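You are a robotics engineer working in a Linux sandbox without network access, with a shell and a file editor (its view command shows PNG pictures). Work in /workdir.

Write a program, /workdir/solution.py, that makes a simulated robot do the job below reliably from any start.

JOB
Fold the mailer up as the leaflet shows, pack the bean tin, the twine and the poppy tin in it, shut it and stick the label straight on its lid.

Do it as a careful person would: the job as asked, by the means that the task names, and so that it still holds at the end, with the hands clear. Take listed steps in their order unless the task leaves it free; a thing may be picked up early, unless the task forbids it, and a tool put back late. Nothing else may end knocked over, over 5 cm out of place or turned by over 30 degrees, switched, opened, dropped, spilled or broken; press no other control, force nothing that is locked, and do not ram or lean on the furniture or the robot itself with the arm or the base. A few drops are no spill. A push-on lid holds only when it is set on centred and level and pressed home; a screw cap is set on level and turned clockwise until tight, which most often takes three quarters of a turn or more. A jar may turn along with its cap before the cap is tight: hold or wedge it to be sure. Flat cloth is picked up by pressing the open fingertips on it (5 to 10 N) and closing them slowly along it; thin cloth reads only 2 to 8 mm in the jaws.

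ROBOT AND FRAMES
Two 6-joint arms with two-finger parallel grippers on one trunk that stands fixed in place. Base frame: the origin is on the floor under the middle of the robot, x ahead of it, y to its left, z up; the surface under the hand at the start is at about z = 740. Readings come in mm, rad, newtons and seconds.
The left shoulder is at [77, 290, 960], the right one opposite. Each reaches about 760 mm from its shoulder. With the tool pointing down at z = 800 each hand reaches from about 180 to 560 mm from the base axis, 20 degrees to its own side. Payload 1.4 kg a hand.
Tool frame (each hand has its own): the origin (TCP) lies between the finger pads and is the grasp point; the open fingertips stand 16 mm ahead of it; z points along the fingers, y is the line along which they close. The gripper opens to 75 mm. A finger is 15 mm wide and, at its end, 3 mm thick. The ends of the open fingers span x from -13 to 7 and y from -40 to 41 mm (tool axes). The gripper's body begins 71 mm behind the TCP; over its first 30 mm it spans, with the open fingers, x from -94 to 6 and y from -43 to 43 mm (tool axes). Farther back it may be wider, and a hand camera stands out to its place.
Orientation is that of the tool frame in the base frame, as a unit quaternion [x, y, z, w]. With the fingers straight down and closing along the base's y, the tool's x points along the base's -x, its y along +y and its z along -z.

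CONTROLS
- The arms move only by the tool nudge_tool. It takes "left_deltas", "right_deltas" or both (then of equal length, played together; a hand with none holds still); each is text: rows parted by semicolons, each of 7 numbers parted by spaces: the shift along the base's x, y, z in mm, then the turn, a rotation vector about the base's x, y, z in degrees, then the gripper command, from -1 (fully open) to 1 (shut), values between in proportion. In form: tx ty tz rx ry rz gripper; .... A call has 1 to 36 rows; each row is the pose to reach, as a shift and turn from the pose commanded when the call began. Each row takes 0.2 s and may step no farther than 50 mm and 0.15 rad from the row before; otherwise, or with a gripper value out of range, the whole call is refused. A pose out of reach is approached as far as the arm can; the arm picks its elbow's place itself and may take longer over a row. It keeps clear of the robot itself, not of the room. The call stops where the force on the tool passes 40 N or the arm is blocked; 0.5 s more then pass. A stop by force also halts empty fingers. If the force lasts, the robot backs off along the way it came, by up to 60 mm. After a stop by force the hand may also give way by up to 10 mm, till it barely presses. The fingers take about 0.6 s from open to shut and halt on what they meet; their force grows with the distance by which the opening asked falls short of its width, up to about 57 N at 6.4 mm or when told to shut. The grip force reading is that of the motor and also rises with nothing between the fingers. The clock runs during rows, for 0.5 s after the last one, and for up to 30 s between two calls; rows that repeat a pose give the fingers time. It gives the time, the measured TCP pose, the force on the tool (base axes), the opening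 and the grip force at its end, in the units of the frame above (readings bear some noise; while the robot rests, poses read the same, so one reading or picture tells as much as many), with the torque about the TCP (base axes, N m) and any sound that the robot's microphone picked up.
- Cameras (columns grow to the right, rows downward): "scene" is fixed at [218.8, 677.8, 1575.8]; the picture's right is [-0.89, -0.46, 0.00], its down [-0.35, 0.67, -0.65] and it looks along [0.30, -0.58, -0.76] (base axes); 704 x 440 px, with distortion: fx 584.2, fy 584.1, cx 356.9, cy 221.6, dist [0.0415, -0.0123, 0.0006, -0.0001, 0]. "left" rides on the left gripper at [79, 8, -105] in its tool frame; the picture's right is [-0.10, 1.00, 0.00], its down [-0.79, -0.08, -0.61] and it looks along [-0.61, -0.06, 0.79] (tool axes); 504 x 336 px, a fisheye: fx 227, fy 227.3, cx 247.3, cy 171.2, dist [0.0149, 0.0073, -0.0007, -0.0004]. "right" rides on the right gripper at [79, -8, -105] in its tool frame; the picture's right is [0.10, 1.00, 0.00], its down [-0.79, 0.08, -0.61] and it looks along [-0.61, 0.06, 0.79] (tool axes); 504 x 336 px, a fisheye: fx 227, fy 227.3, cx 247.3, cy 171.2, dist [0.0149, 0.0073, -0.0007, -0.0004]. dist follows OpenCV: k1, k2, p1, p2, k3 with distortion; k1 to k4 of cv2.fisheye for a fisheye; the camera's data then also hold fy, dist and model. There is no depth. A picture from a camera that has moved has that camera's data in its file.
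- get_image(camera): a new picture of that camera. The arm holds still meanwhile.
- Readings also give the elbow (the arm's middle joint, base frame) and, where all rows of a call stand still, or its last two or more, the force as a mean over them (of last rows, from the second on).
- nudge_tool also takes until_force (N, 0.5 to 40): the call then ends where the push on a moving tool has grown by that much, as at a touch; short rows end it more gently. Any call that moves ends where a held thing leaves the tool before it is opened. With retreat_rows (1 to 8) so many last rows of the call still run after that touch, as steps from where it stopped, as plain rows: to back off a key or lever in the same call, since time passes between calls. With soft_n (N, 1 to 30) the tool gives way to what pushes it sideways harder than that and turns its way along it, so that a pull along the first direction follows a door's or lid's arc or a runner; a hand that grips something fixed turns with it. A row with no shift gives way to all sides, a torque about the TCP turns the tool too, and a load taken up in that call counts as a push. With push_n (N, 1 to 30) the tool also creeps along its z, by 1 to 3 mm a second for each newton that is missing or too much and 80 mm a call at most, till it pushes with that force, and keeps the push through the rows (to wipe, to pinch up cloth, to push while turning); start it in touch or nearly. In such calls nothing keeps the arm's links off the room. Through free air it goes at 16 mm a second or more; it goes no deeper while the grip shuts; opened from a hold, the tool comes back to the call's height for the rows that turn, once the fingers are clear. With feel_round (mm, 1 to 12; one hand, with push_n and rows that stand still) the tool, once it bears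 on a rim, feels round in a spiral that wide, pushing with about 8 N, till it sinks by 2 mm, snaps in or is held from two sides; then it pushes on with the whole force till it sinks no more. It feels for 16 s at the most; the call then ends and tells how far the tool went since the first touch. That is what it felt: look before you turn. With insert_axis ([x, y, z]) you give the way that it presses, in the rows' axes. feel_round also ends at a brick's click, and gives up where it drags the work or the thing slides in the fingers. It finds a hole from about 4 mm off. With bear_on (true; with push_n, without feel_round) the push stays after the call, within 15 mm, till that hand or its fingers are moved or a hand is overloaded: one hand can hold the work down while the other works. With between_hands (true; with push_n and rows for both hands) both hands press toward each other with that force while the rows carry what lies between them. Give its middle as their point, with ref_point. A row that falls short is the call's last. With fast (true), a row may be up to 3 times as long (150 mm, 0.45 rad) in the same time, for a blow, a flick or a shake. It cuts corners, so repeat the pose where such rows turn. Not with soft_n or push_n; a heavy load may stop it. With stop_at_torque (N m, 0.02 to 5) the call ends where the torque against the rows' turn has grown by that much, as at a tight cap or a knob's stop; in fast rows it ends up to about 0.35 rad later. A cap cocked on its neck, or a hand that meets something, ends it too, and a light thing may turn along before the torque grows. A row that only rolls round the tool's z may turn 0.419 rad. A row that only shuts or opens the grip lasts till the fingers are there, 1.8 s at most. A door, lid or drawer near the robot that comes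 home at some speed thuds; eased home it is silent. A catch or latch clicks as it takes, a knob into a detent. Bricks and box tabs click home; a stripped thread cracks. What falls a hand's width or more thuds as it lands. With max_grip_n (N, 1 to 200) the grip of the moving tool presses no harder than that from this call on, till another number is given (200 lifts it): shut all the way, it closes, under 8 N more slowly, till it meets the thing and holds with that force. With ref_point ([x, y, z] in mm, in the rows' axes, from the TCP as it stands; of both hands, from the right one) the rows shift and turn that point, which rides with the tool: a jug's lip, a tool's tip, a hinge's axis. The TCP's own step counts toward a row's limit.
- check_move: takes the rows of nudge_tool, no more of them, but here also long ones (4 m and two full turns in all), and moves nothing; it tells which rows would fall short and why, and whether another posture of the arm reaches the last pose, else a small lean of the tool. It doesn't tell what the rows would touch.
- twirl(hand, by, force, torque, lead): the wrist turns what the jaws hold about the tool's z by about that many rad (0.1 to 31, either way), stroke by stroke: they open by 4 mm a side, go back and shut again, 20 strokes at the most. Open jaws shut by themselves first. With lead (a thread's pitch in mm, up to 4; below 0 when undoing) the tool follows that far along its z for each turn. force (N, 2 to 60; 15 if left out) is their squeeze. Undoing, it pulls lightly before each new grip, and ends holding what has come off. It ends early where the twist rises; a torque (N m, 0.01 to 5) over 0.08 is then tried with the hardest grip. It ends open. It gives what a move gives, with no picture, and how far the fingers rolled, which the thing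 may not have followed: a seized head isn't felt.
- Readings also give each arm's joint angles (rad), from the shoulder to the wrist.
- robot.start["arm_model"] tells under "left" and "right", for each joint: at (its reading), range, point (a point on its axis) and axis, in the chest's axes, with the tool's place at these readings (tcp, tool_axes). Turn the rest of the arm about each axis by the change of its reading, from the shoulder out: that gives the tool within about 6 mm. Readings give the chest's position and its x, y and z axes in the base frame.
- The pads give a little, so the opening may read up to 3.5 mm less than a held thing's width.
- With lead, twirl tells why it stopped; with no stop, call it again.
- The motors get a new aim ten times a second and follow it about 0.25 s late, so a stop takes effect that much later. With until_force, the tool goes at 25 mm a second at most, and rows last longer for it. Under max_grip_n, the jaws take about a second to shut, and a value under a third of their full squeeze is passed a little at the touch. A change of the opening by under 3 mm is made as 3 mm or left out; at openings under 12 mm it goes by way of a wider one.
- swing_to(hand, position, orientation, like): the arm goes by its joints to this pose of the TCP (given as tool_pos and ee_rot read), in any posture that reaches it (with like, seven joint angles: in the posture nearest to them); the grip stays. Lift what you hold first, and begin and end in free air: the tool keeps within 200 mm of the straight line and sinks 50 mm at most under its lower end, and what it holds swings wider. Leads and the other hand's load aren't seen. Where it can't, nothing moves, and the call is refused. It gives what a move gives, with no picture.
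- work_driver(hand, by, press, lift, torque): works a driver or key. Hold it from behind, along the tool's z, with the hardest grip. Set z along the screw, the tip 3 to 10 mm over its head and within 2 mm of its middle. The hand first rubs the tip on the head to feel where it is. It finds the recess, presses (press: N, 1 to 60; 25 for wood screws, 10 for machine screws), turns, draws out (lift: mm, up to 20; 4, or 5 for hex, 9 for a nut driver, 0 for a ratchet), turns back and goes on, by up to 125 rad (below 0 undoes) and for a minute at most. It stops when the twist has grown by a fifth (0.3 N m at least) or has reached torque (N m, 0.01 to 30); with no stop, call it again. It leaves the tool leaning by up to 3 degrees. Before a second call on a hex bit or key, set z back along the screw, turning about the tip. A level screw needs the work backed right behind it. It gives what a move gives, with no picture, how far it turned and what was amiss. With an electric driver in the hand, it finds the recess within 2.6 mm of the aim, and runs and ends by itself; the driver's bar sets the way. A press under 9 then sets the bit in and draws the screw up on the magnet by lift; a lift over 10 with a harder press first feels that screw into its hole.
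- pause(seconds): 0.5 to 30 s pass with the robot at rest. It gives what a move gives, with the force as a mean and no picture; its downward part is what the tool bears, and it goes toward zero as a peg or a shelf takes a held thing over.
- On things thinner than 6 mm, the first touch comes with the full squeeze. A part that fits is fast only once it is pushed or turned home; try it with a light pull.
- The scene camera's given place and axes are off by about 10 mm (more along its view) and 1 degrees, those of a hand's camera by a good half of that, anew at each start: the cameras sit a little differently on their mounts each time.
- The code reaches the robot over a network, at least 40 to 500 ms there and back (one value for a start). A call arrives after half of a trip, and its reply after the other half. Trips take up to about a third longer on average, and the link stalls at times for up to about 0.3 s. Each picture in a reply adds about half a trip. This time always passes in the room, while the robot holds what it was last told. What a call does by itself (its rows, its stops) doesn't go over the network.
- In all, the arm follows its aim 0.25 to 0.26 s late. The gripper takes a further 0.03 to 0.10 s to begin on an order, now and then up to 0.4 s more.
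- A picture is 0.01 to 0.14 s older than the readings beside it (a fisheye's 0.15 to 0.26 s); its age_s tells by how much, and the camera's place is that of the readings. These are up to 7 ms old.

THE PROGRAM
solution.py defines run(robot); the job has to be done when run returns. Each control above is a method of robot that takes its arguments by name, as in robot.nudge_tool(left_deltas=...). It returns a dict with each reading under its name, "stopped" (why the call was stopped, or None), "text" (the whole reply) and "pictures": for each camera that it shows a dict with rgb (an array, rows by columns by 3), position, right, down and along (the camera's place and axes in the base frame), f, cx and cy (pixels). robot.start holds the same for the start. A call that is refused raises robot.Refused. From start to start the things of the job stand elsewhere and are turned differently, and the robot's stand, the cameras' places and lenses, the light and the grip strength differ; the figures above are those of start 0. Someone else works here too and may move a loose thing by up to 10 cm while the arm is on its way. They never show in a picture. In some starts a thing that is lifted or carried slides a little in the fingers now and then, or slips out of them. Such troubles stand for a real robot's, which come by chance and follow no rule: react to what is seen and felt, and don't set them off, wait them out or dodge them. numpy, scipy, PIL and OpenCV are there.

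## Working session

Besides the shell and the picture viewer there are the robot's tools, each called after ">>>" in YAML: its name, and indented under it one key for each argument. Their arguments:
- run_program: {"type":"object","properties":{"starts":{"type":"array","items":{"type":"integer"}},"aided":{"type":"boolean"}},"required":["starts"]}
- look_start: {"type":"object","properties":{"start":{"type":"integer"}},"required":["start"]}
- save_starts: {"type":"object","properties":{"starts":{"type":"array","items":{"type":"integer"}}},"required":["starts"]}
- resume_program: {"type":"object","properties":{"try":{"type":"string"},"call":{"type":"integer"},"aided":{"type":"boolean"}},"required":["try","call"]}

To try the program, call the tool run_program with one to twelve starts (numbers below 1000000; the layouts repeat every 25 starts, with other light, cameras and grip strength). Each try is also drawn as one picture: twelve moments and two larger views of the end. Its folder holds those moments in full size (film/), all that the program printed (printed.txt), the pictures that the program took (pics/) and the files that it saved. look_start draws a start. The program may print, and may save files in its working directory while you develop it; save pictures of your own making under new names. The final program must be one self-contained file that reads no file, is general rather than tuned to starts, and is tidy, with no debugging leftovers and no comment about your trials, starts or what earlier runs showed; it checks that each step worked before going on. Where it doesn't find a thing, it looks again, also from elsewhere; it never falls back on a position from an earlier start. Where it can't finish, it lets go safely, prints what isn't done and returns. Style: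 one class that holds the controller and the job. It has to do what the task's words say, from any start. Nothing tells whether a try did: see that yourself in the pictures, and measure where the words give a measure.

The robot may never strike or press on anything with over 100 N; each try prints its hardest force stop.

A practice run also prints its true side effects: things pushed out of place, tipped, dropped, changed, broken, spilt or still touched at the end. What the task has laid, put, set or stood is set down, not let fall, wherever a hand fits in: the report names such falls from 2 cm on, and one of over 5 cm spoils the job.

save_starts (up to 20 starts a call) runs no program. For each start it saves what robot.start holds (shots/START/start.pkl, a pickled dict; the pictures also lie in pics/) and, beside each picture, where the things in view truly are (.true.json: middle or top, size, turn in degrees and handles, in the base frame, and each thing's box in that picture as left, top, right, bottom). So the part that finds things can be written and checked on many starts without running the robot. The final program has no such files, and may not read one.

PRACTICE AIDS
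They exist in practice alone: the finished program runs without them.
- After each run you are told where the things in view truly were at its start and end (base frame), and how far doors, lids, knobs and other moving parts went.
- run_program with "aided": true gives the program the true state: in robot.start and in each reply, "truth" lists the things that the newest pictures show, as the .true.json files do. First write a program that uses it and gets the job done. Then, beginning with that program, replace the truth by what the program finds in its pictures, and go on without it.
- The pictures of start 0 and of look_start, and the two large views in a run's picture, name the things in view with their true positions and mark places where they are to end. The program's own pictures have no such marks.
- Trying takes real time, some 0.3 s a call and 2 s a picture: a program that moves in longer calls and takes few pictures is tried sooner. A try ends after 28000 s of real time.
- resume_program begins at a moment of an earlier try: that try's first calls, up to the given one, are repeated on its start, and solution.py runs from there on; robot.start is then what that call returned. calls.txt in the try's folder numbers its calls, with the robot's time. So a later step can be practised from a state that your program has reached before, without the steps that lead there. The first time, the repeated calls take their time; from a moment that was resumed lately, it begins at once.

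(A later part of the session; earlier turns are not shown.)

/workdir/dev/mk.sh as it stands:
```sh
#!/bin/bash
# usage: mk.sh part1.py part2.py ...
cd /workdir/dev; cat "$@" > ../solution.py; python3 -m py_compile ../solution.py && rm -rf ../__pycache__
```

```bash
cd /workdir/src; cat p3_control.py p3a_tables.py
```

```text
# ---------------------------------------------------------------- the controller and the job

def step(at=None, lean=None, **more):
    """A waypoint in the mailer's frame, with y outward on the moving hand's side; see MailerJob.waypoint."""
    return dict(at=at, lean=lean, **more)


def wait(rows):
    return step(rows=rows)


# Stances (fingertips, lean) from which a hand's camera sees the mailer.
LOW_VIEW = (-15, 175, 170), (8, 8, -75)
HIGH_VIEW = (-30, 205, 235), (8, 28, -75)
FRONT_VIEW = (-70, 150, 235), (15, 15, -40)
LABEL_VIEW = (25, 65, 185), (0, 33, -90)
# Places of the fingertips that leave the scene camera's view free.
ASIDE = {'left': np.array([235, 50, 985.]), 'right': np.array([240, -500, 985.])}
UNKNOWNS = {'left': np.arange(42), 'right': np.arange(42, 84), 'scene': np.arange(84, 90)}


class MailerJob:
    def __init__(self, robot):
        self.robot = robot
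        self.reading = robot.start
        self.random = np.random.default_rng(1)
        self.casts = {}
        self.clicks = 0
        self.reviving = False
        self.sights = []
        self.guess = np.zeros(90)
        self.guess_size = np.r_[ERROR_SIZES, ERROR_SIZES, [15] * 3, [0.025] * 3]
        self.calibration = self.guess.copy()
        self.state = flat_state(0, 0, 0)
        self.locked = {}
        self.things = {}
        self.arms = {}
        for hand in HANDS:
            self.arms[hand] = Record(lag=FRICTION_LAG, bias=FRICTION_BIAS, trails=[], lean=(0, 0, 0), gap=FULL_GAP,
                                     astray=True, extra=np.zeros(3))
            self.take_over(hand)

    # ------------------------------------------------------------ readings

    def read_pose(self, hand):
        return (np.array(self.reading[hand + '_tool_pos'], float),
                Rotation.from_quat(self.reading[hand + '_ee_rot']).as_matrix())

    def read_joints(self, hand):
        """The joint angles, and for each the way it last moved (it trails its command)."""
        joints = inverse(hand, *self.read_pose(hand))[0]
        return joints, np.tanh((inverse(hand, *self.arms[hand].sent)[0] - joints) / 0.008)

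    def errors(self, hand):
        return self.calibration[UNKNOWNS[hand]]

    def pose(self, hand):
        """Where the fingertips are, and the tool's axes."""
        return true_pose(hand, self.errors(hand), *self.read_joints(hand))

    def opening(self, hand):
        return self.reading[hand + '_opening']

    def take_over(self, hand):
        """Go on from where the arm stands."""
        arm = self.arms[hand]
        arm.sent = self.read_pose(hand)
        arm.joints, arm.motion, arm.load = self.read_joints(hand)[0], np.zeros(6), np.zeros(6)
        arm.goal = self.pose(hand)

    def anchor(self, hand, turned=False):
        """Make the place where the fingertips have come to rest their goal."""
        arm = self.arms[hand]
        tip, turn = self.pose(hand)
        arm.goal = tip, turn if turned else arm.goal[1]
        arm.joints = self.solve(hand, *arm.goal, arm.motion)

    # ------------------------------------------------------------ moving

    def solve(self, hand, tip, turn, motion):
        """Joint readings at which the fingertips really have this pose."""
        aim, aim_turn = tip - turn @ TIP, turn
        for _ in range(3):
            got, got_turn = true_pose(hand, self.errors(hand), inverse(hand, aim, aim_turn)[0], motion)
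            aim, aim_turn = aim + (tip - turn @ TIP) - (got - got_turn @ TIP), turn @ got_turn.T @ aim_turn
        tip = aim + aim_turn @ TIP
        turn = within_reach(hand, tip, aim_turn)
        joints, margin = inverse(hand, tip - turn @ TIP, turn)
        if margin < -0.3:
            raise RuntimeError(f'the {hand} hand cannot reach {np.round(tip)}')
        return joints

    def play(self, hand, plan, **options):
        """Run through (joints, gap, load), commanding ahead by the joints' friction and by their give under the load."""
        arm, rows = self.arms[hand], []
        for joints, gap, load in plan:
            arm.motion = np.clip(arm.motion + (joints - arm.joints) / 0.002, -1, 1)
            arm.joints, arm.gap, arm.load = joints, gap, load
            ahead = joints + arm.bias + arm.motion * arm.lag + tip_jacobian(hand, joints) @ load / STIFFNESS
            pose = clear_of_trunk(*forward(hand, np.clip(ahead, JOINT_LOW + 0.01, JOINT_HIGH - 0.01)))
            rows.append((*pose, 1 - 2 * gap / FULL_GAP))
        for _ in range(12):
            rows = short_rows(arm.sent, rows)
            batch, rows = rows[:36], rows[36:]
            deltas = ';'.join(' '.join(f'{value:.2f}' for value in (
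                *(place - arm.sent[0]), *np.degrees(rotvec(turn @ arm.sent[1].T)), grip)) for place, turn, grip in batch)
            self.reading = self.robot.nudge_tool(**{hand + '_deltas': deltas}, **options)
            self.clicks += self.reading['text'].count('click')
            arm.sent = batch[-1][:2]
            stopped, text = self.reading['stopped'], self.reading['text']
            slipped = re.search(r'row (\d+).*left the tool', text)
            if stopped:
                arm.sent = self.read_pose(hand)
                self.press_again(OTHER[hand])
            if slipped:
                rows = batch[int(slipped[1]) - 1:] + rows
            elif stopped or 'out of reach' in text:
                arm.astray = not stopped
                break
            if not rows:
                return True
        self.take_over(hand)
        return False

    def press_again(self, hand):
        """A stop of either hand makes both go slack."""
        arm = self.arms[hand]
        arm.sent = self.read_pose(hand)
        if arm.load.any() and not self.reviving:
            self.reviving = True
            self.play(hand, [(arm.joints, arm.gap, arm.load * share) for share in (0.5, 1)])
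            self.reviving = False

    def glide(self, hand, *waypoints, **options):
        """Straight lines through waypoints in the room.

        Each may give: tip, turn, gap, load (force and torque to press with), pace (mm a row) and least rows.
        """
        arm, plan = self.arms[hand], []
        pose, gap, load, joints, motion = arm.goal, arm.gap, arm.load, arm.joints, arm.motion
        for point in waypoints:
            goal = np.array(point.get('tip', pose[0]), float), point.get('turn', pose[1])
            gap, new_load = point.get('gap', gap), np.r_[point.get('load', load), 0, 0, 0][:6]
            count = max(int(strides(pose, goal, point.get('pace', 10), 0.1)) + 1, point.get('rows', 1))
            for k, part in enumerate(between(pose, goal, count), 1):
                before, joints = joints, self.solve(hand, *part, motion)
                motion = np.clip(motion + (joints - before) / 0.002, -1, 1)
                plan.append((joints, gap, load + (new_load - load) * k / count))
            pose, load = goal, new_load
        arm.goal = pose
        return self.play(hand, plan, **options)

    def sweep(self, hand, joints, gap=None):
        """Through free air, evenly in all joints."""
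        arm = self.arms[hand]
        poses = [forward(hand, part) for part in np.linspace(arm.joints, joints, 11)]
        count = int(10 * max(strides(a, b, 40, 0.12) for a, b in zip(poses, poses[1:]))) + 1
        arm.goal = true_pose(hand, self.errors(hand), joints, np.zeros(6))
        return self.play(hand, [(part, arm.gap if gap is None else gap, np.zeros(6))
                                for part in [*np.linspace(arm.joints, joints, count + 1)[1:], joints]])

    def swing(self, hand, place, turn):
        """Let the robot itself plan the way; this also makes its commanded pose known."""
        like = np.insert(inverse(hand, place, turn)[0], 2, 0)
        self.reading = self.robot.swing_to(hand=hand, position=place.tolist(), like=like.tolist(),
                                           orientation=Rotation.from_matrix(turn).as_quat().tolist())
        self.take_over(hand)
        if not self.reading['stopped']:
            self.arms[hand].sent = place, turn
        self.arms[hand].astray = False

    def travel(self, hand, tip, turn, gap=None):
        if self.arms[hand].astray:
            place, turn = self.read_pose(hand)
            self.swing(hand, place + (25 if place[2] < 940 else -25) * UP, turn)
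        return self.sweep(hand, self.solve(hand, np.asarray(tip, float), turn, np.zeros(6)), gap)

    def slide(self, hand, end, turn, press):
        """Draw what the fingertips are on along the table, pushing harder for as long as they lag."""
        way, push = unit(end - self.arms[hand].goal[0]), 0.35 * press
        self.glide(hand, dict(load=-press * UP, rows=3))
        for _ in range(4):
            self.glide(hand, dict(load=push * way - press * UP), dict(tip=end, turn=turn, pace=12), {})
            lag = (end - self.pose(hand)[0]) @ way
            if lag < 6:
                break
            push += min(2, 0.07 * lag)
        self.anchor(hand)

    def park(self, hand):
        self.travel(hand, [270, 430 * SIDE[hand], 985], leaning((0, 0, 0)))

    def go_aside(self, hand):
        self.travel(hand, ASIDE[hand], yawed(heading(ASIDE[hand] - shoulder(hand))) @ leaning((0, 0, 0)))

    # ------------------------------------------------------------ moving about the mailer

    def site(self, hand):
        """Origin and axes of the mailer's frame; for the right hand it is mirrored."""
        return np.r_[self.state[:2], TABLE + CARD / 2], yawed(self.state[5]) * [1, SIDE[hand], 1]

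    def waypoint(self, hand, at=None, lean=None, push=None, twist=NO_PUSH, finger=0, **more):
        """A step as a waypoint in the room.

        `at` is where the middle of the fingertips is to be, or with `finger`, the point
        that far along the closing line; `push` and `twist` are what the hand presses with.
        """
        arm, side = self.arms[hand], SIDE[hand]
        origin, axes = self.site(hand)
        if lean is not None:
            arm.lean = lean
        more['turn'] = axes @ leaning(arm.lean) * [1, side, 1]
        if at is not None:
            more['tip'] = origin + axes @ at - more['turn'][:, 1] * side * finger
        if push is not None:
            more['load'] = np.r_[axes @ push, side * axes @ twist]
        return more

    def move(self, hand, *steps, **options):
        return self.glide(hand, *(self.waypoint(hand, **one) for one in steps), **options)

    def fly(self, hand, at, lean, gap=None, finger=0):
        point = self.waypoint(hand, at, lean, finger=finger)
        return self.travel(hand, point['tip'], point['turn'], gap)

    def insist(self, hand, one):
        """A step with the extra push (4 N at most) that the lag in the steps before has asked for."""
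        arm = self.arms[hand]
        point = self.waypoint(hand, **one)
        point['load'] = point['load'] + np.r_[arm.extra, 0, 0, 0]
        self.glide(hand, point, {})
        slopes = tip_jacobian(hand, arm.joints)[:, :3]
        give = 1000 * slopes.T @ (slopes / STIFFNESS[:, None]) + 1.5 * np.eye(3)
        lag = arm.goal[0] - self.pose(hand)[0]
        extra = arm.extra + 0.7 * np.linalg.solve(give, unit(lag) * max(0, np.linalg.norm(lag) - 2))
        arm.extra = unit(extra) * min(4, np.linalg.norm(extra))

    def where(self, hand):
        """The fingertips in the mailer's frame."""
        origin, axes = self.site(hand)
        return axes.T @ (self.pose(hand)[0] - origin)

    def rise(self, hand, height):
        """Stop pressing and go up, drawing back as far as the arm's reach demands."""
        tip, turn = self.arms[hand].goal
        top, back = np.r_[tip[:2], max(tip[2], TABLE + height)], level(heading(shoulder(hand) - tip))
        top = max((top + back * k for k in range(0, 130, 10)), key=lambda place: min(0, reach_margin(hand, place, turn)))
        self.glide(hand, dict(load=NO_PUSH), dict(tip=top, pace=25))

    def bear_down(self, hand, force):
        """Press down and stay so; friction in the joints may trip the force stop, then press less."""
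        for less in (0, 3, 6):
            if self.move(hand, step(push=(0, 0, less - force), rows=3)):
                return

    def hold_down(self, hand, at, lean, force, gap, height):
        self.fly(hand, (*at, height), lean, gap)
        self.move(hand, step((*at, 12), pace=20), step((*at, 3), pace=4))
        self.bear_down(hand, force)

    def until(self, what, done, act, tries=3):
        """Act till `done` holds."""
        for attempt in range(tries):
            if done():
                return
            act(attempt)
        if not done():
            raise RuntimeError(what)

# ---------------------------------------------------------------- paths of the fingertips

# What the right hand passes low over, beside the blank.
HAND_ROOM = [(-140, 0), (-140, -185), (-65, -185), (-65, -292), (65, -292), (65, -200), (420, -175), (420, 0)]
# Back wall: (angle, distance behind the card, lean), then (angle, radius, distance, lean, push, drag to the crease).
BACK_SWEEP = ((20, 27, (30, 65, 0)), (40, 25, (25, 68, 10)), (60, 20, (15, 68, 15)), (80, 16, (10, 62, 10)),
              (100, 13, (8, 50, 0)), (120, 7, (0, 35, 0)))
BACK_PRESS = ((130, 170, 7, (-5, 25, 0), 1, 1), (135, 120, 6, (-6, 22, 0), 1.4, 1.4), (136, 80, 6, (-6, 22, 0), 2.2, 2.2),
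              (138, 58, 5, (-6, 22, 0), 3, 2), (152, 58, 4, (-3, 18, 0), 5), (165, 58, 3, (0, 12, 0), 7),
              (172, 58, 2, (0, 12, 0), 10))
BACK_RELEASE = ((165, 58, 3, (0, 12, 0), 2), (138, 70, 8, (-6, 22, 0), 0), (120, 130, 10, (-8, 35, 0), 0),
                (100, 200, 16, (5, 50, 0), 0), (80, 230, 25, (10, 55, 0), 0))
# Ears: (angle, distance behind the card, lean).
EAR_SWEEP = {'front': ((0, 6, (20, 15, -90)), (30, 9, (20, 30, -90)), (60, 11, (12, 40, -85)), (90, 10, (8, 42, -80)),
                       (120, 9, (6, 42, -80)), (145, 8, (5, 38, -80)), (160, 8, (5, 30, -80))),
             'back': ((0, 10, (0, 45, 10)), (30, 8, (0, 47, 25)), (60, 7, (10, 45, 35)), (90, 6, (20, 45, 40)),
                      (120, 4, (25, 48, 40)), (145, 5, (30, 45, 40)), (160, 5, (35, 42, 40)))}
# Side walls: (outer, top and inner crease, radius on the inner wall, lean, gap, push, drag).
ROLL_X = -12
ROLL_PATH = ((65, 5, 28, 15, 55, 30, 0.5, 0), (88, 8, 30, 15, 55, 60, 1, 0), (90, 20, 32, 15, 55, 70, 4),
             (90, 40, 34, 15, 55, 70, 5), (90, 60, 36, 17, 55, 70, 5), (90, 78, 40, 23, 48, 65, 4),
             (90, 84, 55, 31, 32, 48, 3), (90, 88, 70, 39, 14, 33, 2), (90, 88, 82, 45, 5, 26, 1))
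ROLLED = {'outer': 89.7, 'top': 82, 'inner': 98, 'front_ear': 89.6, 'back_ear': 89.6}

# Goods: the hand's pitch and axes, the gap that frees the thing, and the way down into the mailer.
PACKING = {'bean tin': (16, pitched(20) @ yawed(-90) @ leaning((16, 0, 0)), 55, ((12, 32, 57), (23, 32, 26), (27, 32, 14))),
           'twine': (15, leaning((15, 0, 0)), 64, ((-18, 28, 55), (-31, 28, 30), (-30, 28, 4), (-19, 28, 4))),
           'poppy tin': (20, leaning((20, 0, 0)), 57, ((-13, -42, 55), (-10, -42, 15), (-9, -42, 3)))}
# Wings: (angle, radius, gap, push, distance behind the card).
WING_SWEEP = ((0, 50, 75, 1.5, 6), (25, 50, 75, 1.5, 6), (50, 50, 75, 1.5, 5), (75, 50, 75, 1.5, 3),
              (100, 48, 75, 1.5, 3), (120, 46, 70, 1.5, 3), (140, 44, 50, 1, 2))
# Lid between the fingers: (lid, tuck flap, radius on the flap, gap, tool pitch, push on the flap, push on the lid).
LID_SWING = ((36, 112, 43, 44, 20, 2, 1.6), (45, 113, 42, 44, 25, 2.2, 2), (53, 114, 42, 44, 29, 2.3, 2.2),
             (60, 114, 41, 44, 33, 2.3, 2.2), (66, 112, 39, 44, 36, 2.2, 2.2))
# Lid under the back finger: (lid, radius, gap, tool pitch, push).
LID_PRESS = ((70, 84, 60, 20, 2.2), (73, 86, 75, 8, 2.2), (80, 88, 75, 5, 2.2), (88, 90, 75, 3, 3),
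             (90, 90, 75, 3, 6), (90, 90, 75, 3, 12))
# Label: the corner's way up and toward the label's middle.
PEEL = ((10, 1), (20, 4), (32, 9), (45, 15), (60, 22), (80, 30), (110, 40))
CORNER = np.array([14 - LABEL_LENGTH / 2, LABEL_WIDTH / 2 - 11, 0])
LID_HEIGHT = 75


def label_arc(angle, corner):
    """The held corner of a label that slopes at this angle, with its far edge in place on the lid."""
    return np.array([46 - 77 * np.cos(np.radians(angle)), CORNER[1] * corner, LID_HEIGHT + 2 + 77 * np.sin(np.radians(angle))])
```

```bash
cd /workdir/src; cat p6_fold.py
```

```text
    # ------------------------------------------------------------ making room

    def prepare(self):
        """Calibrate, find everything, clear the goods away and bring the blank before the robot."""
        self.survey_table(self.calibrate({'right': 12}))
        for name in (*GOODS, 'label'):
            self.find(name)
        self.feeder_side = self.footprint('label')[:, 1].min()
        self.work_x = min(392, self.table.near + 112) if self.table.near > 235 else min(375, self.table.far - 328)
        self.work_y = np.clip(self.feeder_side - 285, -60, 0)
        swept = [np.add(HAND_ROOM, [x, self.work_y]) for x in (self.work_x, 400)]
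        for state in np.linspace(self.state, flat_state(self.work_x, self.work_y, 0), 12):
            swept += panel_outlines(state)
        self.park('left')
        self.clear_away(swept)
        self.rise('right', 150)
        self.look('right', LOW_VIEW)
        self.bring(self.work_x, self.work_y, LOW_VIEW)
        self.calibrate({'right': 12, 'left': 22})
        self.fly('left', *HIGH_VIEW)

    def plan_drag(self, x, y):
        """Where a fingertip on the card has to start and end; friction under the card decides how it turns."""
        origin, axes = self.site('left')
        flat = self.angle('back') < 8
        centre, spin = np.array([62 if self.angle('back') < 45 else 20, 0, 0]), -wrapped(self.angle('yaw'))
        wanted = np.r_[([x, y, 0] + centre - origin - axes @ centre)[:2], 250 * np.radians(spin)]
        spots = [(along, across, 3) for along in (-40, 0, 40) for across in range(-220, 151, 30) if abs(across) < 165 or self.angle('right inner') < 8]
        spots = spots + [(along, across, 3) for along in (100, 170) for across in (-60, 0)] if flat else [spot for spot in spots if spot[0] < -20]
        plans = []
        for spot in spots:
            lever = np.cross(UP, yawed(spin / 2) @ axes @ (spot - centre))[:2]
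            rate = lever / (lever @ lever + 180 ** 2)
            response = np.vstack([np.eye(2) - np.outer(lever, rate), 250 * rate])
            slide = np.linalg.lstsq(response, wanted, rcond=None)[0]
            start = origin + axes @ spot
            end = start + np.r_[slide + 6 * unit(slide), 0]
            pitch, turn = reaching('right', [start + 60 * UP, end + 60 * UP])
            state, turned = self.state.copy(), np.degrees(rate @ slide)
            state[:2], state[5] = (end + yawed(turned) @ (origin - start))[:2], state[5] + turned
            jam = max(0, np.vstack(panel_outlines(state))[:, 0].max() - self.table.far) if flat else 0
            if min(start[0], end[0]) > max(280, self.table.near + 25):
                plans.append((np.linalg.norm(response @ slide - wanted) + pitch + 3 * jam, len(plans), start, end, turn, state))
        return min(plans)[2:]

    def bring(self, x, y, stance):
        """Slide the unfolded mailer to a place, square to the robot."""
        def there():
            return abs(self.angle('x') - x) < 9 and abs(self.angle('y') - y) < 16 and abs(wrapped(self.angle('yaw'))) < 3.5

        def drag(_):
            start, end, turn, state = self.plan_drag(x, y)
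            spin = state[5] - self.state[5]
            turn = yawed(-spin / 2) @ turn
            self.travel('right', start + 90 * UP, turn, 0)
            self.glide('right', dict(tip=start + 9 * UP, pace=20), dict(tip=start, pace=4))
            self.slide('right', end, yawed(spin) @ turn, 11)
            self.rise('right', 100)
            self.state = state
            self.look('right', stance)

        self.until('the mailer cannot be brought into place', there, drag, 7)

    def carry(self, hand, x, y, yaw, press):
        """Move the mailer along with the hand that is on it."""
        tip, turn = self.arms[hand].goal
        spin = np.clip(wrapped(yaw - self.angle('yaw')), -40, 40)
        goal = np.r_[x, y, self.angle('z')] + yawed(spin) @ (tip - self.state[:3])
        self.glide(hand, dict(load=(0.35 * unit(goal - tip) - UP) * press, rows=2),
                   dict(tip=goal, turn=yawed(spin) @ turn, pace=12), dict(load=-press * UP, rows=2))
        self.expect(dict(x=x, y=y, yaw=self.angle('yaw') + spin))

    # ------------------------------------------------------------ breaking the creases

    def prise(self, hand, edge, inward, lean, top, length, spare):
        """Turn a flat panel up with one finger outside its free edge and the other pressing on its crease."""
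        inward, edge, upright = np.r_[inward, 0.], np.r_[edge, 0.], leaning(lean)
        axis, half = np.cross(UP, inward), FULL_GAP / 2

        def load(angle, arm, force, moment=0):
            push = -force * unit(UP - 0.3 * about(axis, angle) @ upright[:, 2])
            return dict(push=push, twist=np.cross(about(axis, angle) @ inward * arm / 1000, push) + axis * moment)

        def turned(foot, arm, angle, **more):
            """The hand tilted about a point on its closing line, `arm` inward of its middle."""
            return step(foot - about(axis, angle) @ inward * arm, about(axis, angle) @ upright, **more)

        def tilt():
            closing = self.site(hand)[1].T @ self.pose(hand)[1][:, 1]
            return -np.degrees(np.arcsin(closing[2] * np.sign(closing @ inward)))

        def closing_line(arm):
            return self.where(hand) + about(axis, tilt()) @ inward * arm

        overhangs = self.waypoint(hand, edge)['tip'][0] < self.table.near - 4
        foot, arm = (edge + inward * 70, half) if overhangs else (edge - inward * spare, -half)
        self.fly(hand, turned(foot, arm, -9)['at'] + 70 * UP, about(axis, -9) @ upright, FULL_GAP)
        self.move(hand, turned(foot + 22 * UP, arm, -9), turned(foot + 12 * UP, arm, -9, pace=4))
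        foot -= 0.5 * (closing_line(arm) - foot) * [1, 1, 0]
        self.move(hand, turned(foot - 3 * UP, arm, -9, pace=3))
        if overhangs:
            self.anchor(hand, turned=True)
            self.move(hand, step(**load(0, half, 20), rows=2), step(gap=52, rows=2), max_grip_n=14)
        else:
            foot = closing_line(arm) - UP
            foot += inward * ((edge - foot) @ inward + 14)
            self.move(hand, step(**load(0, arm, 4), rows=2))
            for push, press in ((3, 4), (4.5, 3), (5.5, 1.5), (6.5, 0)):
                if (closing_line(arm) - edge) @ inward < 9:
                    self.move(hand, turned(foot, arm, -9, pace=4, push=push * inward - press * UP, twist=load(0, arm, 4)['twist']))
            foot, slope = closing_line(arm), -4.5
            self.anchor(hand, turned=True)
            self.move(hand, step(**load(0, arm, 10), rows=2), turned(foot, arm, slope, **load(0, -15, 20), rows=5))
            for k in range(6):
                slope += np.clip(0.7 * k - 3.3 - tilt(), 0.3, 1.5)
                self.move(hand, turned(foot + inward * 1.5 * (k + 1), arm, slope, **load(0, min(10 * k, 20), 20), rows=2),
                          step(gap=71.5 - 3.2 * k), max_grip_n=14)
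                if self.reading[hand + '_grip_force'] > 9:
                    break
        start, gap = tilt(), self.opening(hand)
        self.anchor(hand, turned=True)
        arm = max(gap, length) - gap / 2
        foot = closing_line(arm)
        self.move(hand, turned(foot, arm, start, **load(start, 0.8 * arm, 20), gap=max(0, gap - 15)),
                  *(turned(foot, arm, angle, **load(angle, arm, 20 - angle / 11, 0.15), rows=2 if angle == 3 else 1)
                    for angle in (3, *np.linspace(8, top, int(top / 5.5)))), wait(2), max_grip_n=12)
        self.move(hand, step(gap=FULL_GAP), max_grip_n=200)
        self.move(hand, step(push=NO_PUSH, rows=2), turned(foot + 22 * UP, arm, top - 8), turned(foot + 110 * UP, arm, 0, pace=25))

    def break_crease(self, hand, crease, edge, inward, lean, top, length):
        def act(attempt):
            self.prise(hand, edge, inward, lean, top, length, (6.5, 9, 4)[attempt % 3])
            self.look(hand, LOW_VIEW, {crease: (-4, 40), **({'base': (0, 28)} if crease == 'back' else {})})

        self.until(f'the {crease} crease is not broken', lambda: self.angle(crease) > 9, act, 8)

    def break_creases(self):
        """Lift the edges off the table a little, so that a finger can get under them."""
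        self.look('right', LOW_VIEW)
        self.break_crease('right', 'front', (-134.3, 40), (1, 0), (0, 24, -90), 46, 73)
        for hand in ('right', 'left'):
            self.fly(OTHER[hand], *HIGH_VIEW)
            self.break_crease(hand, hand + ' inner', (0, STRIP_END), (0, -1), (14, 0, 0), 50, 70.5)
        self.fly('left', *HIGH_VIEW)
        self.break_crease('right', 'back', (131.4, 123), (-1, 0), (0, -5, -90), 62, 70)

    # ------------------------------------------------------------ front and back walls

    def behind_back_wall(self, angle, radius, off, lean, push=1., slide=0., y=62):
        """The step that puts the fingertips behind the back wall or the lid, this far from the bottom crease."""
        turn, shift = panel('back', back=angle)
        return step(turn @ [WALL_X + radius, y, -off] + shift, lean, push=turn @ [-slide, 0, push], pace=20)

    def reach_behind_lid(self, hand):
        """Bring the fingertips behind the tuck flap; gives the angle at which they stand."""
        if self.angle('back') < 50:
            self.fly(hand, (200, 250, 150), (25, 45, 0), 0)
            self.move(hand, step((262, 135, 62), (30, 62, 0), pace=25), step((270, 110, 42), (30, 65, 0)), step((274, 62, 38)))
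            return 0
        self.fly(hand, (30, 230, 220), (15, 45, 0), 0)
        self.move(hand, self.behind_back_wall(50, 215, 25, (20, 55, 10), 0, y=150),
                  self.behind_back_wall(50, 215, 25, (20, 66, 10), 0))
        return 50

    def fold_back_wall(self, attempt):
        """Card springs back by half, so the wall is pressed nearly flat on the base."""
        hand, behind = 'right', self.behind_back_wall
        start = self.reach_behind_lid(hand)
        self.move(hand, *(one for angle, off, lean in BACK_SWEEP if angle > start for one in (behind(angle, 215, off, lean), wait(2))))
        self.move(hand, *(one for values in BACK_PRESS for one in (behind(*values), wait(3))))
        self.move(hand, behind(*BACK_PRESS[-1][:4], BACK_PRESS[-1][4] + 2 * attempt), wait(5 + 5 * attempt))
        self.move(hand, *(behind(*values) for values in BACK_RELEASE), step((120, 170, 260), (15, 45, 0), pace=25))
        self.expect({'back': 86, 'base': 0, 'left back_ear': -20, 'right back_ear': -20})
        self.look(hand, HIGH_VIEW, {'back': (0, 100), 'lid': (-10, 30)})

    def fold_front_wall(self, attempt):
        """Hook the wall with one finger and fold it well past upright."""
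        hand, y, lean = 'right', 15, (np.interp(self.angle('x'), [345, 360], [4, 12]), 20, -82)

        def hooked(angle, share=1.):
            gap = np.interp(angle, [30, 75], [FULL_GAP, 42])
            at = (on_panel('front', [-134.3, y, 0], front=angle) + [4, 0, -17] if angle < 80
                  else on_panel('front', [-119, y, -1.5], front=angle))
            push = (panel('front', front=angle)[0][:, 2] * np.interp(angle, [100, 140], [2.2, 3.2 + attempt])
                    + [np.interp(angle, [40, 80], [1.5, 0]), 0, 0])
            return step(at, (np.interp(angle, [75, 115], [lean[0], 22]), *lean[1:]), gap=gap, finger=-gap / 2, push=share * push)

        start = self.angle('front') if self.angle('front') > 40 else 0
        self.fly(hand, (-90, 150, 200), (10, 20, -70), FULL_GAP)
        if start:
            self.fly(hand, (-135, y, 110), lean, finger=-37.5)
            self.move(hand, step((-135, y, 45), finger=-37.5))
        else:
            self.fly(hand, (-145, y, 70), lean, finger=-37.5)
            self.move(hand, step((-145, y, 15), finger=-37.5), step((-145, y, 5), finger=-37.5, pace=4), wait(2),
                      step((-128, y, 5), finger=-37.5, push=(2.5, 0, 0), rows=4), wait(2))
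        self.move(hand, *(one for angle in (30, 45, 60, 75, 95, 115, 130) if angle > start - 15
                          for one in (hooked(angle), wait(3))), wait(10))
        self.move(hand, *(hooked(angle, 0) for angle in (115, 100, 85)), step((-112, y, 55), lean, gap=60, finger=-30),
                  step((-115, y, 110), finger=-30, pace=20))
        self.fly(hand, (-90, 150, 200), (10, 20, -70))
        self.expect({'front': 66})
        self.look(hand, HIGH_VIEW, {'front': (0, 100)})

    def raise_front_wall(self):
        """The other hand holds the base in line with the push; anywhere else the mailer would turn about it."""
        self.hold_down('left', (32, 20), (-18, 18, -90), 14, 0, 130)
        self.expect({'base': 0})
        self.look('right', HIGH_VIEW, {'back': (0, 40)})
        self.until('the front wall does not stand', lambda: self.angle('front') > 54, self.fold_front_wall)
        self.rise('left', 150)

    def raise_back_wall(self):
        """The other hand holds the end of the side strip, where the lid passes clear of it."""
        self.fly('left', (-30, 215, 150), (10, 15, 0), 52)
        self.hold_down('left', (-6, 198), (8, 12, 0), 18, 52, 100)
        self.expect({'left inner': 0})
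        self.look('right', HIGH_VIEW, {'back': (0, 40)})
        self.until('the back wall does not stand', lambda: self.angle('back') > 81, self.fold_back_wall)
        self.rise('left', 100)
        self.expect({'left inner': 13})
        self.fly('left', *HIGH_VIEW)

    def hold_front_wall(self, hand, y=None):
        """Hold the mailer by its front wall, and that wall upright, at a place where the other arm reaches all round."""
        top = on_panel('front', [-128, 55, 0], front=self.angle('front'))[0]
        x, y = 388, self.work_y if y is None else y

        def there():
            return abs(self.angle('x') - x) < 12 and abs(self.angle('y') - y) < 20 and abs(wrapped(self.angle('yaw'))) < 4

        def carry(_):
            self.carry(hand, x, y, 0, 3)
            self.bear_down(hand, 12)
            self.look(OTHER[hand])

        self.fly(hand, (-70, 190, 170), (0, 15, -80), 50)
        self.fly(hand, (top, 55, 115), (0, 20, -90))
        self.move(hand, step((top, 55, 52), pace=12), step((-WALL_X, 55, 48), pace=5, gap=0), wait(4), max_grip_n=40)
        self.anchor(hand)
        self.bear_down(hand, 12)
        self.expect({'front': 90})
        self.look(OTHER[hand], HIGH_VIEW, {'front': (50, 100)})
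        self.until('the mailer cannot be slid into place', there, carry)

    def release_front_wall(self, hand, unsure=None):
        self.move(hand, step(push=NO_PUSH, rows=2), step(gap=55, rows=4), max_grip_n=200)
        self.rise(hand, 125)
        self.look(hand, HIGH_VIEW, {'front': (50, 100), **(unsure or {})})

    # ------------------------------------------------------------ ears

    def fold_ear(self, hand, wall):
        """Sweep an ear round, low down, till it nearly lies on its wall."""
        ear, sign, stand = wall + '_ear', 1 if wall == 'back' else -1, self.angle(wall)
        first = self.angle(f'{hand} {ear}') if self.angle(f'{hand} {ear}') > 10 else min(-8, self.angle(f'{hand} {ear}'))
        path = [(first, *EAR_SWEEP[wall][0][1:]), *(one for one in EAR_SWEEP[wall] if one[0] > first)]

        def against(angle, off, lean, push=1.8):
            turn, shift = panel(ear, **{wall: stand, ear: angle})
            radius = WALL_X + np.interp(angle, [30, 120], [16, 26])
            return step(turn @ [sign * radius, 132, -off] + shift, lean, push=turn[:, 2] * push)

        start = against(min(first, 0), path[0][1] + (20 if wall == 'back' else 12), None)['at']
        self.fly(hand, (-30, 220, 170), (10, 20, 0), 0)
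        self.fly(hand, start + [0, 70, 50], path[0][2])
        self.move(hand, step(start + [0, 45, 5], pace=15), step(start), wait(2))
        self.move(hand, *(one for values in path for one in (against(*values), wait(3))), wait(8))
        out = against(75, 16, None)['at']
        self.move(hand, *(against(*values, 0) for values in EAR_SWEEP[wall][-2:2:-1]), step(out),
                  step(out - 80 * leaning(EAR_SWEEP[wall][3][2])[:, 2], pace=20),
                  step((-30, 200, 170), (10, 20, EAR_SWEEP[wall][3][2][2]), pace=30))
        self.expect({f'{hand} {ear}': 88})
        self.look(hand, HIGH_VIEW, {f'{hand} {ear}': (-30, 110), wall: (55, 100)})

    def fold_ears(self):
        for hand in ('left', 'right'):
            self.hold_front_wall(OTHER[hand])
            for wall in ('front', 'back'):
                self.until(f'the {hand} {wall} ear is not in', lambda: self.angle(f'{hand} {wall}_ear') > 55,
                           lambda _: self.fold_ear(hand, wall))
            if hand == 'left':
                self.release_front_wall('right')

    def square_back_wall(self, hand):
        """Nudge the back wall upright; a side wall only rolls over ears that stand square."""
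        def nudge(attempt):
            behind = self.behind_back_wall
            self.reach_behind_lid(hand)
            self.move(hand, *(behind(angle, 215, off, lean, 1 + attempt / 2) for angle, off, lean in BACK_SWEEP[2:5]), wait(3))
            self.move(hand, behind(80, 215, 16, (10, 62, 10), 0), behind(65, 215, 20, (15, 65, 15), 0),
                      behind(65, 239, 20, (15, 50, 10), 0, y=150))
            self.look(hand, HIGH_VIEW, {'back': (60, 100), 'lid': (-10, 30)})

        self.until('the back wall leans out', lambda: self.angle('back') > 84, nudge)

    # ------------------------------------------------------------ side walls

    def raise_strip(self, hand):
        """Hook the strip by its end and swing it up, which sets the side wall's bottom crease."""
        def swung(angle, lean=None, push=0.):
            return step(on_panel('outer', [ROLL_X, 233, 0], outer=angle), lean, pace=10 if push else 20,
                        push=panel('outer', outer=angle)[0][:, 2] * push - [0, bool(push) and angle < 30, 0])

        self.fly(hand, (ROLL_X, 262, 60), (5, 35, 0), 0)
        self.move(hand, step((ROLL_X, 260, 15)), step((ROLL_X, 258, 3), pace=4), step((ROLL_X, 240, 3), push=(0, -2, 0), rows=4))
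        self.move(hand, *(swung(angle, (5 + angle / 9, 35 - angle / 9, 0), 0.8) for angle in (8, 20, 35, 50, 65, 80, 95, 110)), wait(3))
        self.move(hand, *(swung(angle) for angle in (90, 70, 50)), step((ROLL_X, 230, 90), (10, 55, 0), pace=20))
        self.expect({hand + ' outer': 44, hand + ' inner': 19})

    def roll_strip(self, hand):
        """Iron the strip over the ears with the pad of the outer finger, top crease first."""
        def ironing(outer, top, inner, radius, lean, gap, push, drag=0.5, off=2):
            turn, shift = panel('inner', outer=outer, top=top, inner=inner)
            return step(turn @ [ROLL_X, INNER_Y + radius, -off] + shift, (np.interp(lean, [25, 55], [20, 12]), lean, 0),
                        gap=gap, finger=-gap / 2, push=push * (turn[:, 2] + drag * turn[:, 1]))

        self.move(hand, ironing(43, 1, 25, 15, 55, 10, 0, off=25))
        self.move(hand, *(one for values in ROLL_PATH for one in (ironing(*values), wait(3))))

    def seat_strip(self, hand):
        """Squeeze the rolled wall and pull its inner side down; True once the tabs have clicked into the base.

        Tabs that stand on the base jam there, so the hand tilts as it squeezes and lifts the inner side over it.
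        """
        self.clicks = 0
        for _ in range(7):
            self.move(hand, step((ROLL_X, 95.5, 32), (20, 3, 0), push=(0, 0, -2), rows=3), step(gap=0, rows=3), max_grip_n=14)
            if self.opening(hand) > 12:
                self.move(hand, step((ROLL_X, 96, 34), (20, 13, 0), push=NO_PUSH, rows=6), wait(2), max_grip_n=35)
            if self.opening(hand) < 15:
                for one, grip in ((step((ROLL_X, 95.5, 28), (20, 0, 0), push=(0, 0, -20), rows=8), 14), (wait(5), 200), (wait(5), 12)):
                    if self.clicks < 2:
                        self.move(hand, one, max_grip_n=grip)
            self.move(hand, step(push=NO_PUSH, rows=2), step(gap=30, rows=3), max_grip_n=200)
            if self.clicks:
                break
        self.move(hand, step((ROLL_X - 10, 95.5, 120), pace=20))
        return self.clicks > 0

    def roll_wall(self, hand):
        def act(_):
            self.square_back_wall(hand)
            self.fly(hand, (-30, 220, 170), (10, 20, 0), 0)
            if self.angle(hand + ' outer') < 30:
                self.raise_strip(hand)
            self.roll_strip(hand)
            rolled = {f'{hand} {crease}': angle for crease, angle in ROLLED.items()}
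            if self.seat_strip(hand):
                self.locked = {**self.locked, **rolled}
            else:
                self.expect(rolled)
                self.look(hand, HIGH_VIEW, {hand + ' outer': (30, 92), hand + ' inner': (20, 110), hand + ' top': (0, 95)})

        self.until(f'the {hand} wall is not rolled', lambda: hand + ' outer' in self.locked, act)

    def roll_right_wall(self):
        self.roll_wall('right')
        self.fly('right', *HIGH_VIEW)
        self.release_front_wall('left')

    def roll_left_wall(self):
        self.hold_front_wall('right', min(self.work_y, self.feeder_side - 360))
        self.roll_wall('left')
        self.locked = {**self.locked, 'front': 90, 'back': 89.5}
        self.fly('left', *HIGH_VIEW)
        self.carry('right', 390, -35, 0, 3)
        self.release_front_wall('right')
```

```bash
cd /workdir/src; cat p4_see.py p9_end.py mk.sh
```

```text
    # ------------------------------------------------------------ seeing

    def arm_spheres(self, hand):
        """Balls (x, y, z, radius) that cover an arm."""
        place, turn, points, _ = chain(hand, self.read_joints(hand)[0])
        links = np.vstack([np.linspace(points[k], points[k + 1], 6) for k in (1, 2, 3)])
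        half = self.opening(hand) / 2
        parts = np.array([(-44, 0, -140, 45), (-44, 0, -85, 62), (-20, 0, -35, 28 + half / 2), (0, half, 0, 16),
                          (0, -half, 0, 16), (85, 0, -113, 30), (35, 0, -116, 20)])
        return np.vstack([np.c_[links, np.full(len(links), 55)], np.c_[place + parts[:, :3] @ turn.T, parts[:, 3]]])

    def camera_pose(self, sight, calibration):
        values = calibration[UNKNOWNS[sight.camera]]
        if sight.camera == 'scene':
            return sight.given[0] + values[:3], rotation(values[3:]) @ sight.given[1]
        return hand_camera(sight.camera, values, *true_pose(sight.camera, values, *sight.given))

    def see(self, camera):
        """A new picture with its colour layers and the camera's pose."""
        picture = self.robot.get_image(camera=camera)['pictures'][camera]
        if self.casts.get(camera) is None:
            self.casts[camera] = colour_cast(picture['rgb'])
        view = Record(camera=camera, lens={key: picture[key] for key in ('model', 'dist', 'f', 'fy', 'cx', 'cy')},
                      **colour_layers(picture['rgb'], 0 if self.casts[camera] is None else self.casts[camera]))
        if camera == 'scene':
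            left, _, right = np.linalg.svd(np.column_stack([picture[key] for key in ('right', 'down', 'along')]))
            view.given, view.doubt = (np.array(picture['position'], float), left @ right), (1, 0.001)
        else:
            view.given = self.read_joints(camera)
            view.doubt = (4, 0.012) if self.arms[camera].load.any() else (1, 0.003)
        view.usable = usable_part(view)
        view.arms = np.vstack([self.arm_spheres(hand) for hand in HANDS if hand != camera])
        view.eye, view.axes = self.camera_pose(view, self.calibration)
        return view

    def angle(self, crease):
        return self.state[SLOT[crease]]

    def expect(self, angles):
        for crease, angle in angles.items():
            self.state[SLOT[crease]] = angle

    def estimate(self, views, unsure):
        """Fit the mailer to pictures; `unsure` gives the range of the creases that may have changed much."""
        state = self.state.copy()
        spread = np.r_[12, 12, 0.7, 0.6, 0.6, 4, 0.3, np.full(len(PARTS) - 1, 4.)]
        for crease in unsure:
            spread[SLOT[crease]] = 10
        for crease, angle in self.locked.items():
            state[SLOT[crease]], spread[SLOT[crease]] = angle, 0.2
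        for reaches in ((12, 7), (7, 4, 3)):
            for crease, (low, high) in unsure.items():
                trials = np.tile(state, (int((high - low) / 4) + 2, 1))
                trials[1:, SLOT[crease]] = np.linspace(low, high, len(trials) - 1)
                if crease == 'base':
                    trials[:, SLOT['back']] = np.maximum(trials[:, SLOT['back']], trials[:, SLOT['base']])
                often_hidden = crease.endswith(('ear', 'wing'))
                state = best_state(views, trials, 0.4 * often_hidden * np.abs(trials[:, SLOT[crease]] - self.angle(crease)))
            fit = fit_edges(views, state, spread, reaches)
            state = fit.state
        return fit

    def look(self, hand, stance=HIGH_VIEW, unsure=None):
        """Find the mailer's place and folds anew, if need be from elsewhere and all over the table."""
        unsure = {crease: span for crease, span in (unsure or {}).items() if crease not in self.locked}
        for where in (stance, FRONT_VIEW, HIGH_VIEW):
            self.fly(hand, *where)
            views = [self.see(camera) for camera in (hand, OTHER[hand], 'scene')]
            fit, known = self.estimate(views, unsure), self.state
            for view in (views[0], views[2]):
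                if fit.share < 0.55:
                    self.state = search_table(view, known, range(-60, 61, 5))
                    fit = max(fit, self.estimate(views, unsure), key=lambda one: one.found)
            self.state = known
            if fit.share >= 0.55 and fit.found > 40:
                self.state = fit.state
                return
        raise RuntimeError('the mailer cannot be made out')

    # ------------------------------------------------------------ calibration on the flat mailer

    def misfit(self, sight, calibration):
        """Weighted gap between where the model puts a camera and where its picture of the blank does."""
        x, y, yaw = calibration[sight.blank]
        eye, axes = self.camera_pose(sight, calibration)
        return sight.weight @ np.r_[eye - [x, y, 0] - yawed(yaw) @ sight.eye, rotvec(axes @ (yawed(yaw) @ sight.axes).T)]

    def measure_blank(self, view):
        """The camera's pose as the outline of the flat blank tells it."""
        view.doubt = 20, 0.08
        fit = fit_edges([view], self.state, np.zeros(len(SLOT)), (20, 14, 9, 5, 3, 3))
        if fit.share < 0.7:
            seen = search_table(view, self.state, range(-12, 13, 3))
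            turn = yawed(self.state[5] - seen[5])
            view.eye, view.axes = self.state[:3] + turn @ (view.eye - seen[:3]), turn @ view.axes
            fit = fit_edges([view], self.state, np.zeros(len(SLOT)), (20, 14, 9, 5, 3, 3))
        return fit

    def learn(self, view):
        """Add a picture of the flat blank to the calibration."""
        fit = self.measure_blank(view)
        if fit.share < 0.7 or fit.found < 60:
            return False
        view, back = corrected(view, fit.camera), yawed(-self.state[5])
        cover = fit.camera_cover + np.diag([0.4] * 3 + [0.0015] * 3) ** 2
        sight = Record(camera=view.camera, given=view.given, blank=len(self.guess) - np.array([3, 2, 1]),
                       eye=back @ (view.eye - [*self.state[:2], 0]), axes=back @ view.axes,
                       weight=np.linalg.cholesky(np.linalg.inv(cover)).T)
        sight.columns = np.r_[UNKNOWNS[view.camera], sight.blank]
        nudges = np.diag(self.guess_size)[sight.columns] / 100
        sight.slopes = np.column_stack([self.misfit(sight, self.calibration + nudge) - self.misfit(sight, self.calibration - nudge)
                                        for nudge in nudges]) * 50
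        self.sights.append(sight)
        self.adjust()
        return True

    def adjust(self):
        """Robust least squares over all sights for both arms, the scene camera and the blank's places."""
        for forgiving in (False, True):
            normal, pull = np.eye(len(self.guess)), (self.guess - self.calibration) / self.guess_size
            for sight in self.sights:
                misfit = self.misfit(sight, self.calibration)
                weight = 1 / (1 + misfit @ misfit / 60) if forgiving else 1
                normal[np.ix_(sight.columns, sight.columns)] += weight * sight.slopes.T @ sight.slopes
                pull[sight.columns] -= weight * sight.slopes.T @ misfit
            self.calibration = self.calibration + np.linalg.solve(normal, pull) * self.guess_size
        self.state = flat_state(*self.calibration[-3:])

    def safe_pose(self, hand, joints):
        """Whether the hand is well off the table, the label feeder, the leaflet and the trunk."""
        place, turn = forward(hand, joints)
        x, y, z = (place + HAND_CORNERS @ turn.T).T
        return bool(np.all((z > np.where((y > 160) | (x < 205), 885, 800)) & (x < 610)))

    def viewpoint(self, hand):
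        """Joint angles for a picture of the blank from a random side, safely reached."""
        centre, axes = self.site('left')
        for _ in range(3000):
            tip = centre + axes @ self.random.uniform((-60, -130, 65), (140, 130, 180))
            turn = yawed(heading(tip - shoulder(hand))) @ leaning(self.random.uniform((-8, -42, -105), (40, 42, 105)))
            joints, margin = inverse(hand, tip - turn @ TIP, turn)
            eye, camera = hand_camera(hand, np.zeros(42), tip, turn)
            x, y, _ = axes.T @ (eye + camera[:, 2] * (TABLE - eye[2]) / min(camera[2, 2], -0.1) - centre)
            if margin > 0.08 and camera[2, 2] < -0.55 and eye[2] > 860 and -60 < x < 240 and abs(y) < 150 and all(
                    self.safe_pose(hand, part) for part in np.linspace(self.arms[hand].joints, joints, 12)[1:]):
                return joints
        raise RuntimeError('there is no room to look at the mailer')

    def learn_friction(self, hand):
        """How far each joint trails its command in either direction."""
        arm = self.arms[hand]
        arm.trails.append((arm.motion, inverse(hand, *arm.sent)[0] - self.read_joints(hand)[0]))
        motions, trails = np.moveaxis(arm.trails, 0, -1)
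        low, high = (np.array([np.median([*trails[k][motions[k] * sign > 0.9], FRICTION_BIAS[k] + sign * FRICTION_LAG[k]])
                               for k in range(6)]) for sign in (-1, 1))
        arm.bias, arm.lag = (high + low) / 2, (high - low) / 2

    def find_blank(self):
        """The flat mailer as the scene camera sees it, with the arms out of the way."""
        for hand in ('right', 'left'):
            self.go_aside(hand)
        for _ in range(3):
            view = self.see('scene')
            view.doubt = view.doubt if self.sights else (15, 0.025)
            state = search_table(view, flat_state(400, 0, 0), range(-180, 180, 5))
            fit = fit_edges([view], state, np.r_[20, 20, 0, 0, 0, 5, np.zeros(len(PARTS))], (12, 8, 5, 3, 3))
            if fit.share > 0.6 and fit.found > 80:
                self.state = fit.state
                return view
        raise RuntimeError('the flat mailer is not found')

    def calibrate(self, counts):
        """Picture the flat blank from many sides; begin again if it is moved meanwhile."""
        view = self.find_blank()
        for _ in range(3):
            before = list(self.sights), self.guess, self.guess_size, self.calibration
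            place = self.state[[0, 1, 5]]
            self.guess, self.calibration = np.r_[self.guess, place], np.r_[self.calibration, place]
            self.guess_size = np.r_[self.guess_size, 50, 50, 5]
            self.learn(view)
            learnt = [self.calibrate_hand(hand, count) for hand, count in counts.items()]
            assumed = self.state
            view = self.find_blank()
            if all(learnt) and np.all(np.abs(self.state - assumed)[[0, 1, 5]] < (4, 4, 1.2)):
                return view
            self.sights, self.guess, self.guess_size, self.calibration = before
            view = self.find_blank()
        raise RuntimeError('the arms cannot be calibrated')

    def calibrate_hand(self, hand, count):
        self.park(OTHER[hand])
        self.travel(hand, [350, 130 * SIDE[hand], 940], leaning((0, 0, 0)), FULL_GAP)
        good = 0
        for _ in range(2 * count):
            if good < count:
                self.sweep(hand, self.viewpoint(hand))
                self.learn_friction(hand)
                good += self.learn(self.see(hand))
        self.travel(hand, [350, 130 * SIDE[hand], 960], leaning((0, 0, 0)))
        self.travel(hand, [300, 300 * SIDE[hand], 985], leaning((0, 0, 0)))
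        return good == count

    def survey_table(self, view):
        """The table's near and right edges, and how far it is free behind the mailer."""
        top = cv2.morphologyEx(np.uint8(from_above(view, view.wood | view.green) > 0.5), cv2.MORPH_CLOSE, np.ones((3, 3), np.uint8))
        regions = cv2.connectedComponents(top)[1]
        top = regions == np.bincount(regions[top > 0]).argmax()
        wood = top & (from_above(view, view.wood) > 0.5)
        x, y = map_points()[:, 0, 0], map_points()[0, :, 1]
        lane = top[x > 600][:, (y > -130) & (y < 60)]
        self.table = Record(near=x[np.argmax(wood.sum(1) > 12)], right=y[np.argmax(wood.sum(0) > 20)],
                            far=np.percentile(x[x > 600][lane.argmin(0)], 35) - MAP_CELL / 2)

    # ------------------------------------------------------------ the job

    def stages(self):
        return [('making room', self.prepare), ('breaking the creases', self.break_creases),
                ('the front wall', self.raise_front_wall), ('the back wall', self.raise_back_wall),
                ('the ears', self.fold_ears), ('the right wall', self.roll_right_wall), ('the left wall', self.roll_left_wall),
                ('packing', self.pack), ('the wings', self.fold_wings), ('shutting the lid', self.shut),
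                ('the label', self.stick_label)]

    def withdraw(self):
        """Open both hands and take them up and away."""
        for hand in HANDS:
            try:
                self.glide(hand, dict(load=NO_PUSH, rows=2), dict(gap=max(self.opening(hand), 40), rows=4), max_grip_n=200)
                self.rise(hand, 200)
            except (RuntimeError, self.robot.Refused) as trouble:
                print(f'The {hand} hand could not withdraw: {trouble}')

    def work(self):
        stages = self.stages()
        try:
            while stages:
                stages[0][1]()
                del stages[0]
        except (RuntimeError, self.robot.Refused) as trouble:
            print(f'Stopped: {trouble}. Not done: {", ".join(name for name, _ in stages)}.')
            self.withdraw()


def run(robot):
    MailerJob(robot).work()
#!/bin/bash
# mk.sh            -> final program
# mk.sh 'go(robot,...)' -> dev program
cd /workdir/src; cat p1_math.py p2_vision.py p3a_tables.py p3_control.py p4_see.py p5_goods.py p6_fold.py $(ls p7*.py p8*.py 2>/dev/null) p9_end.py > job.py
if [ -z "$1" ]; then cp job.py ../solution.py; else (cat job.py hooks.py; [ -n "$2" ] && cat "$2"; echo "def run(robot): $1") > ../solution.py; fi
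python3 -m py_compile ../solution.py && rm -rf ../__pycache__
```

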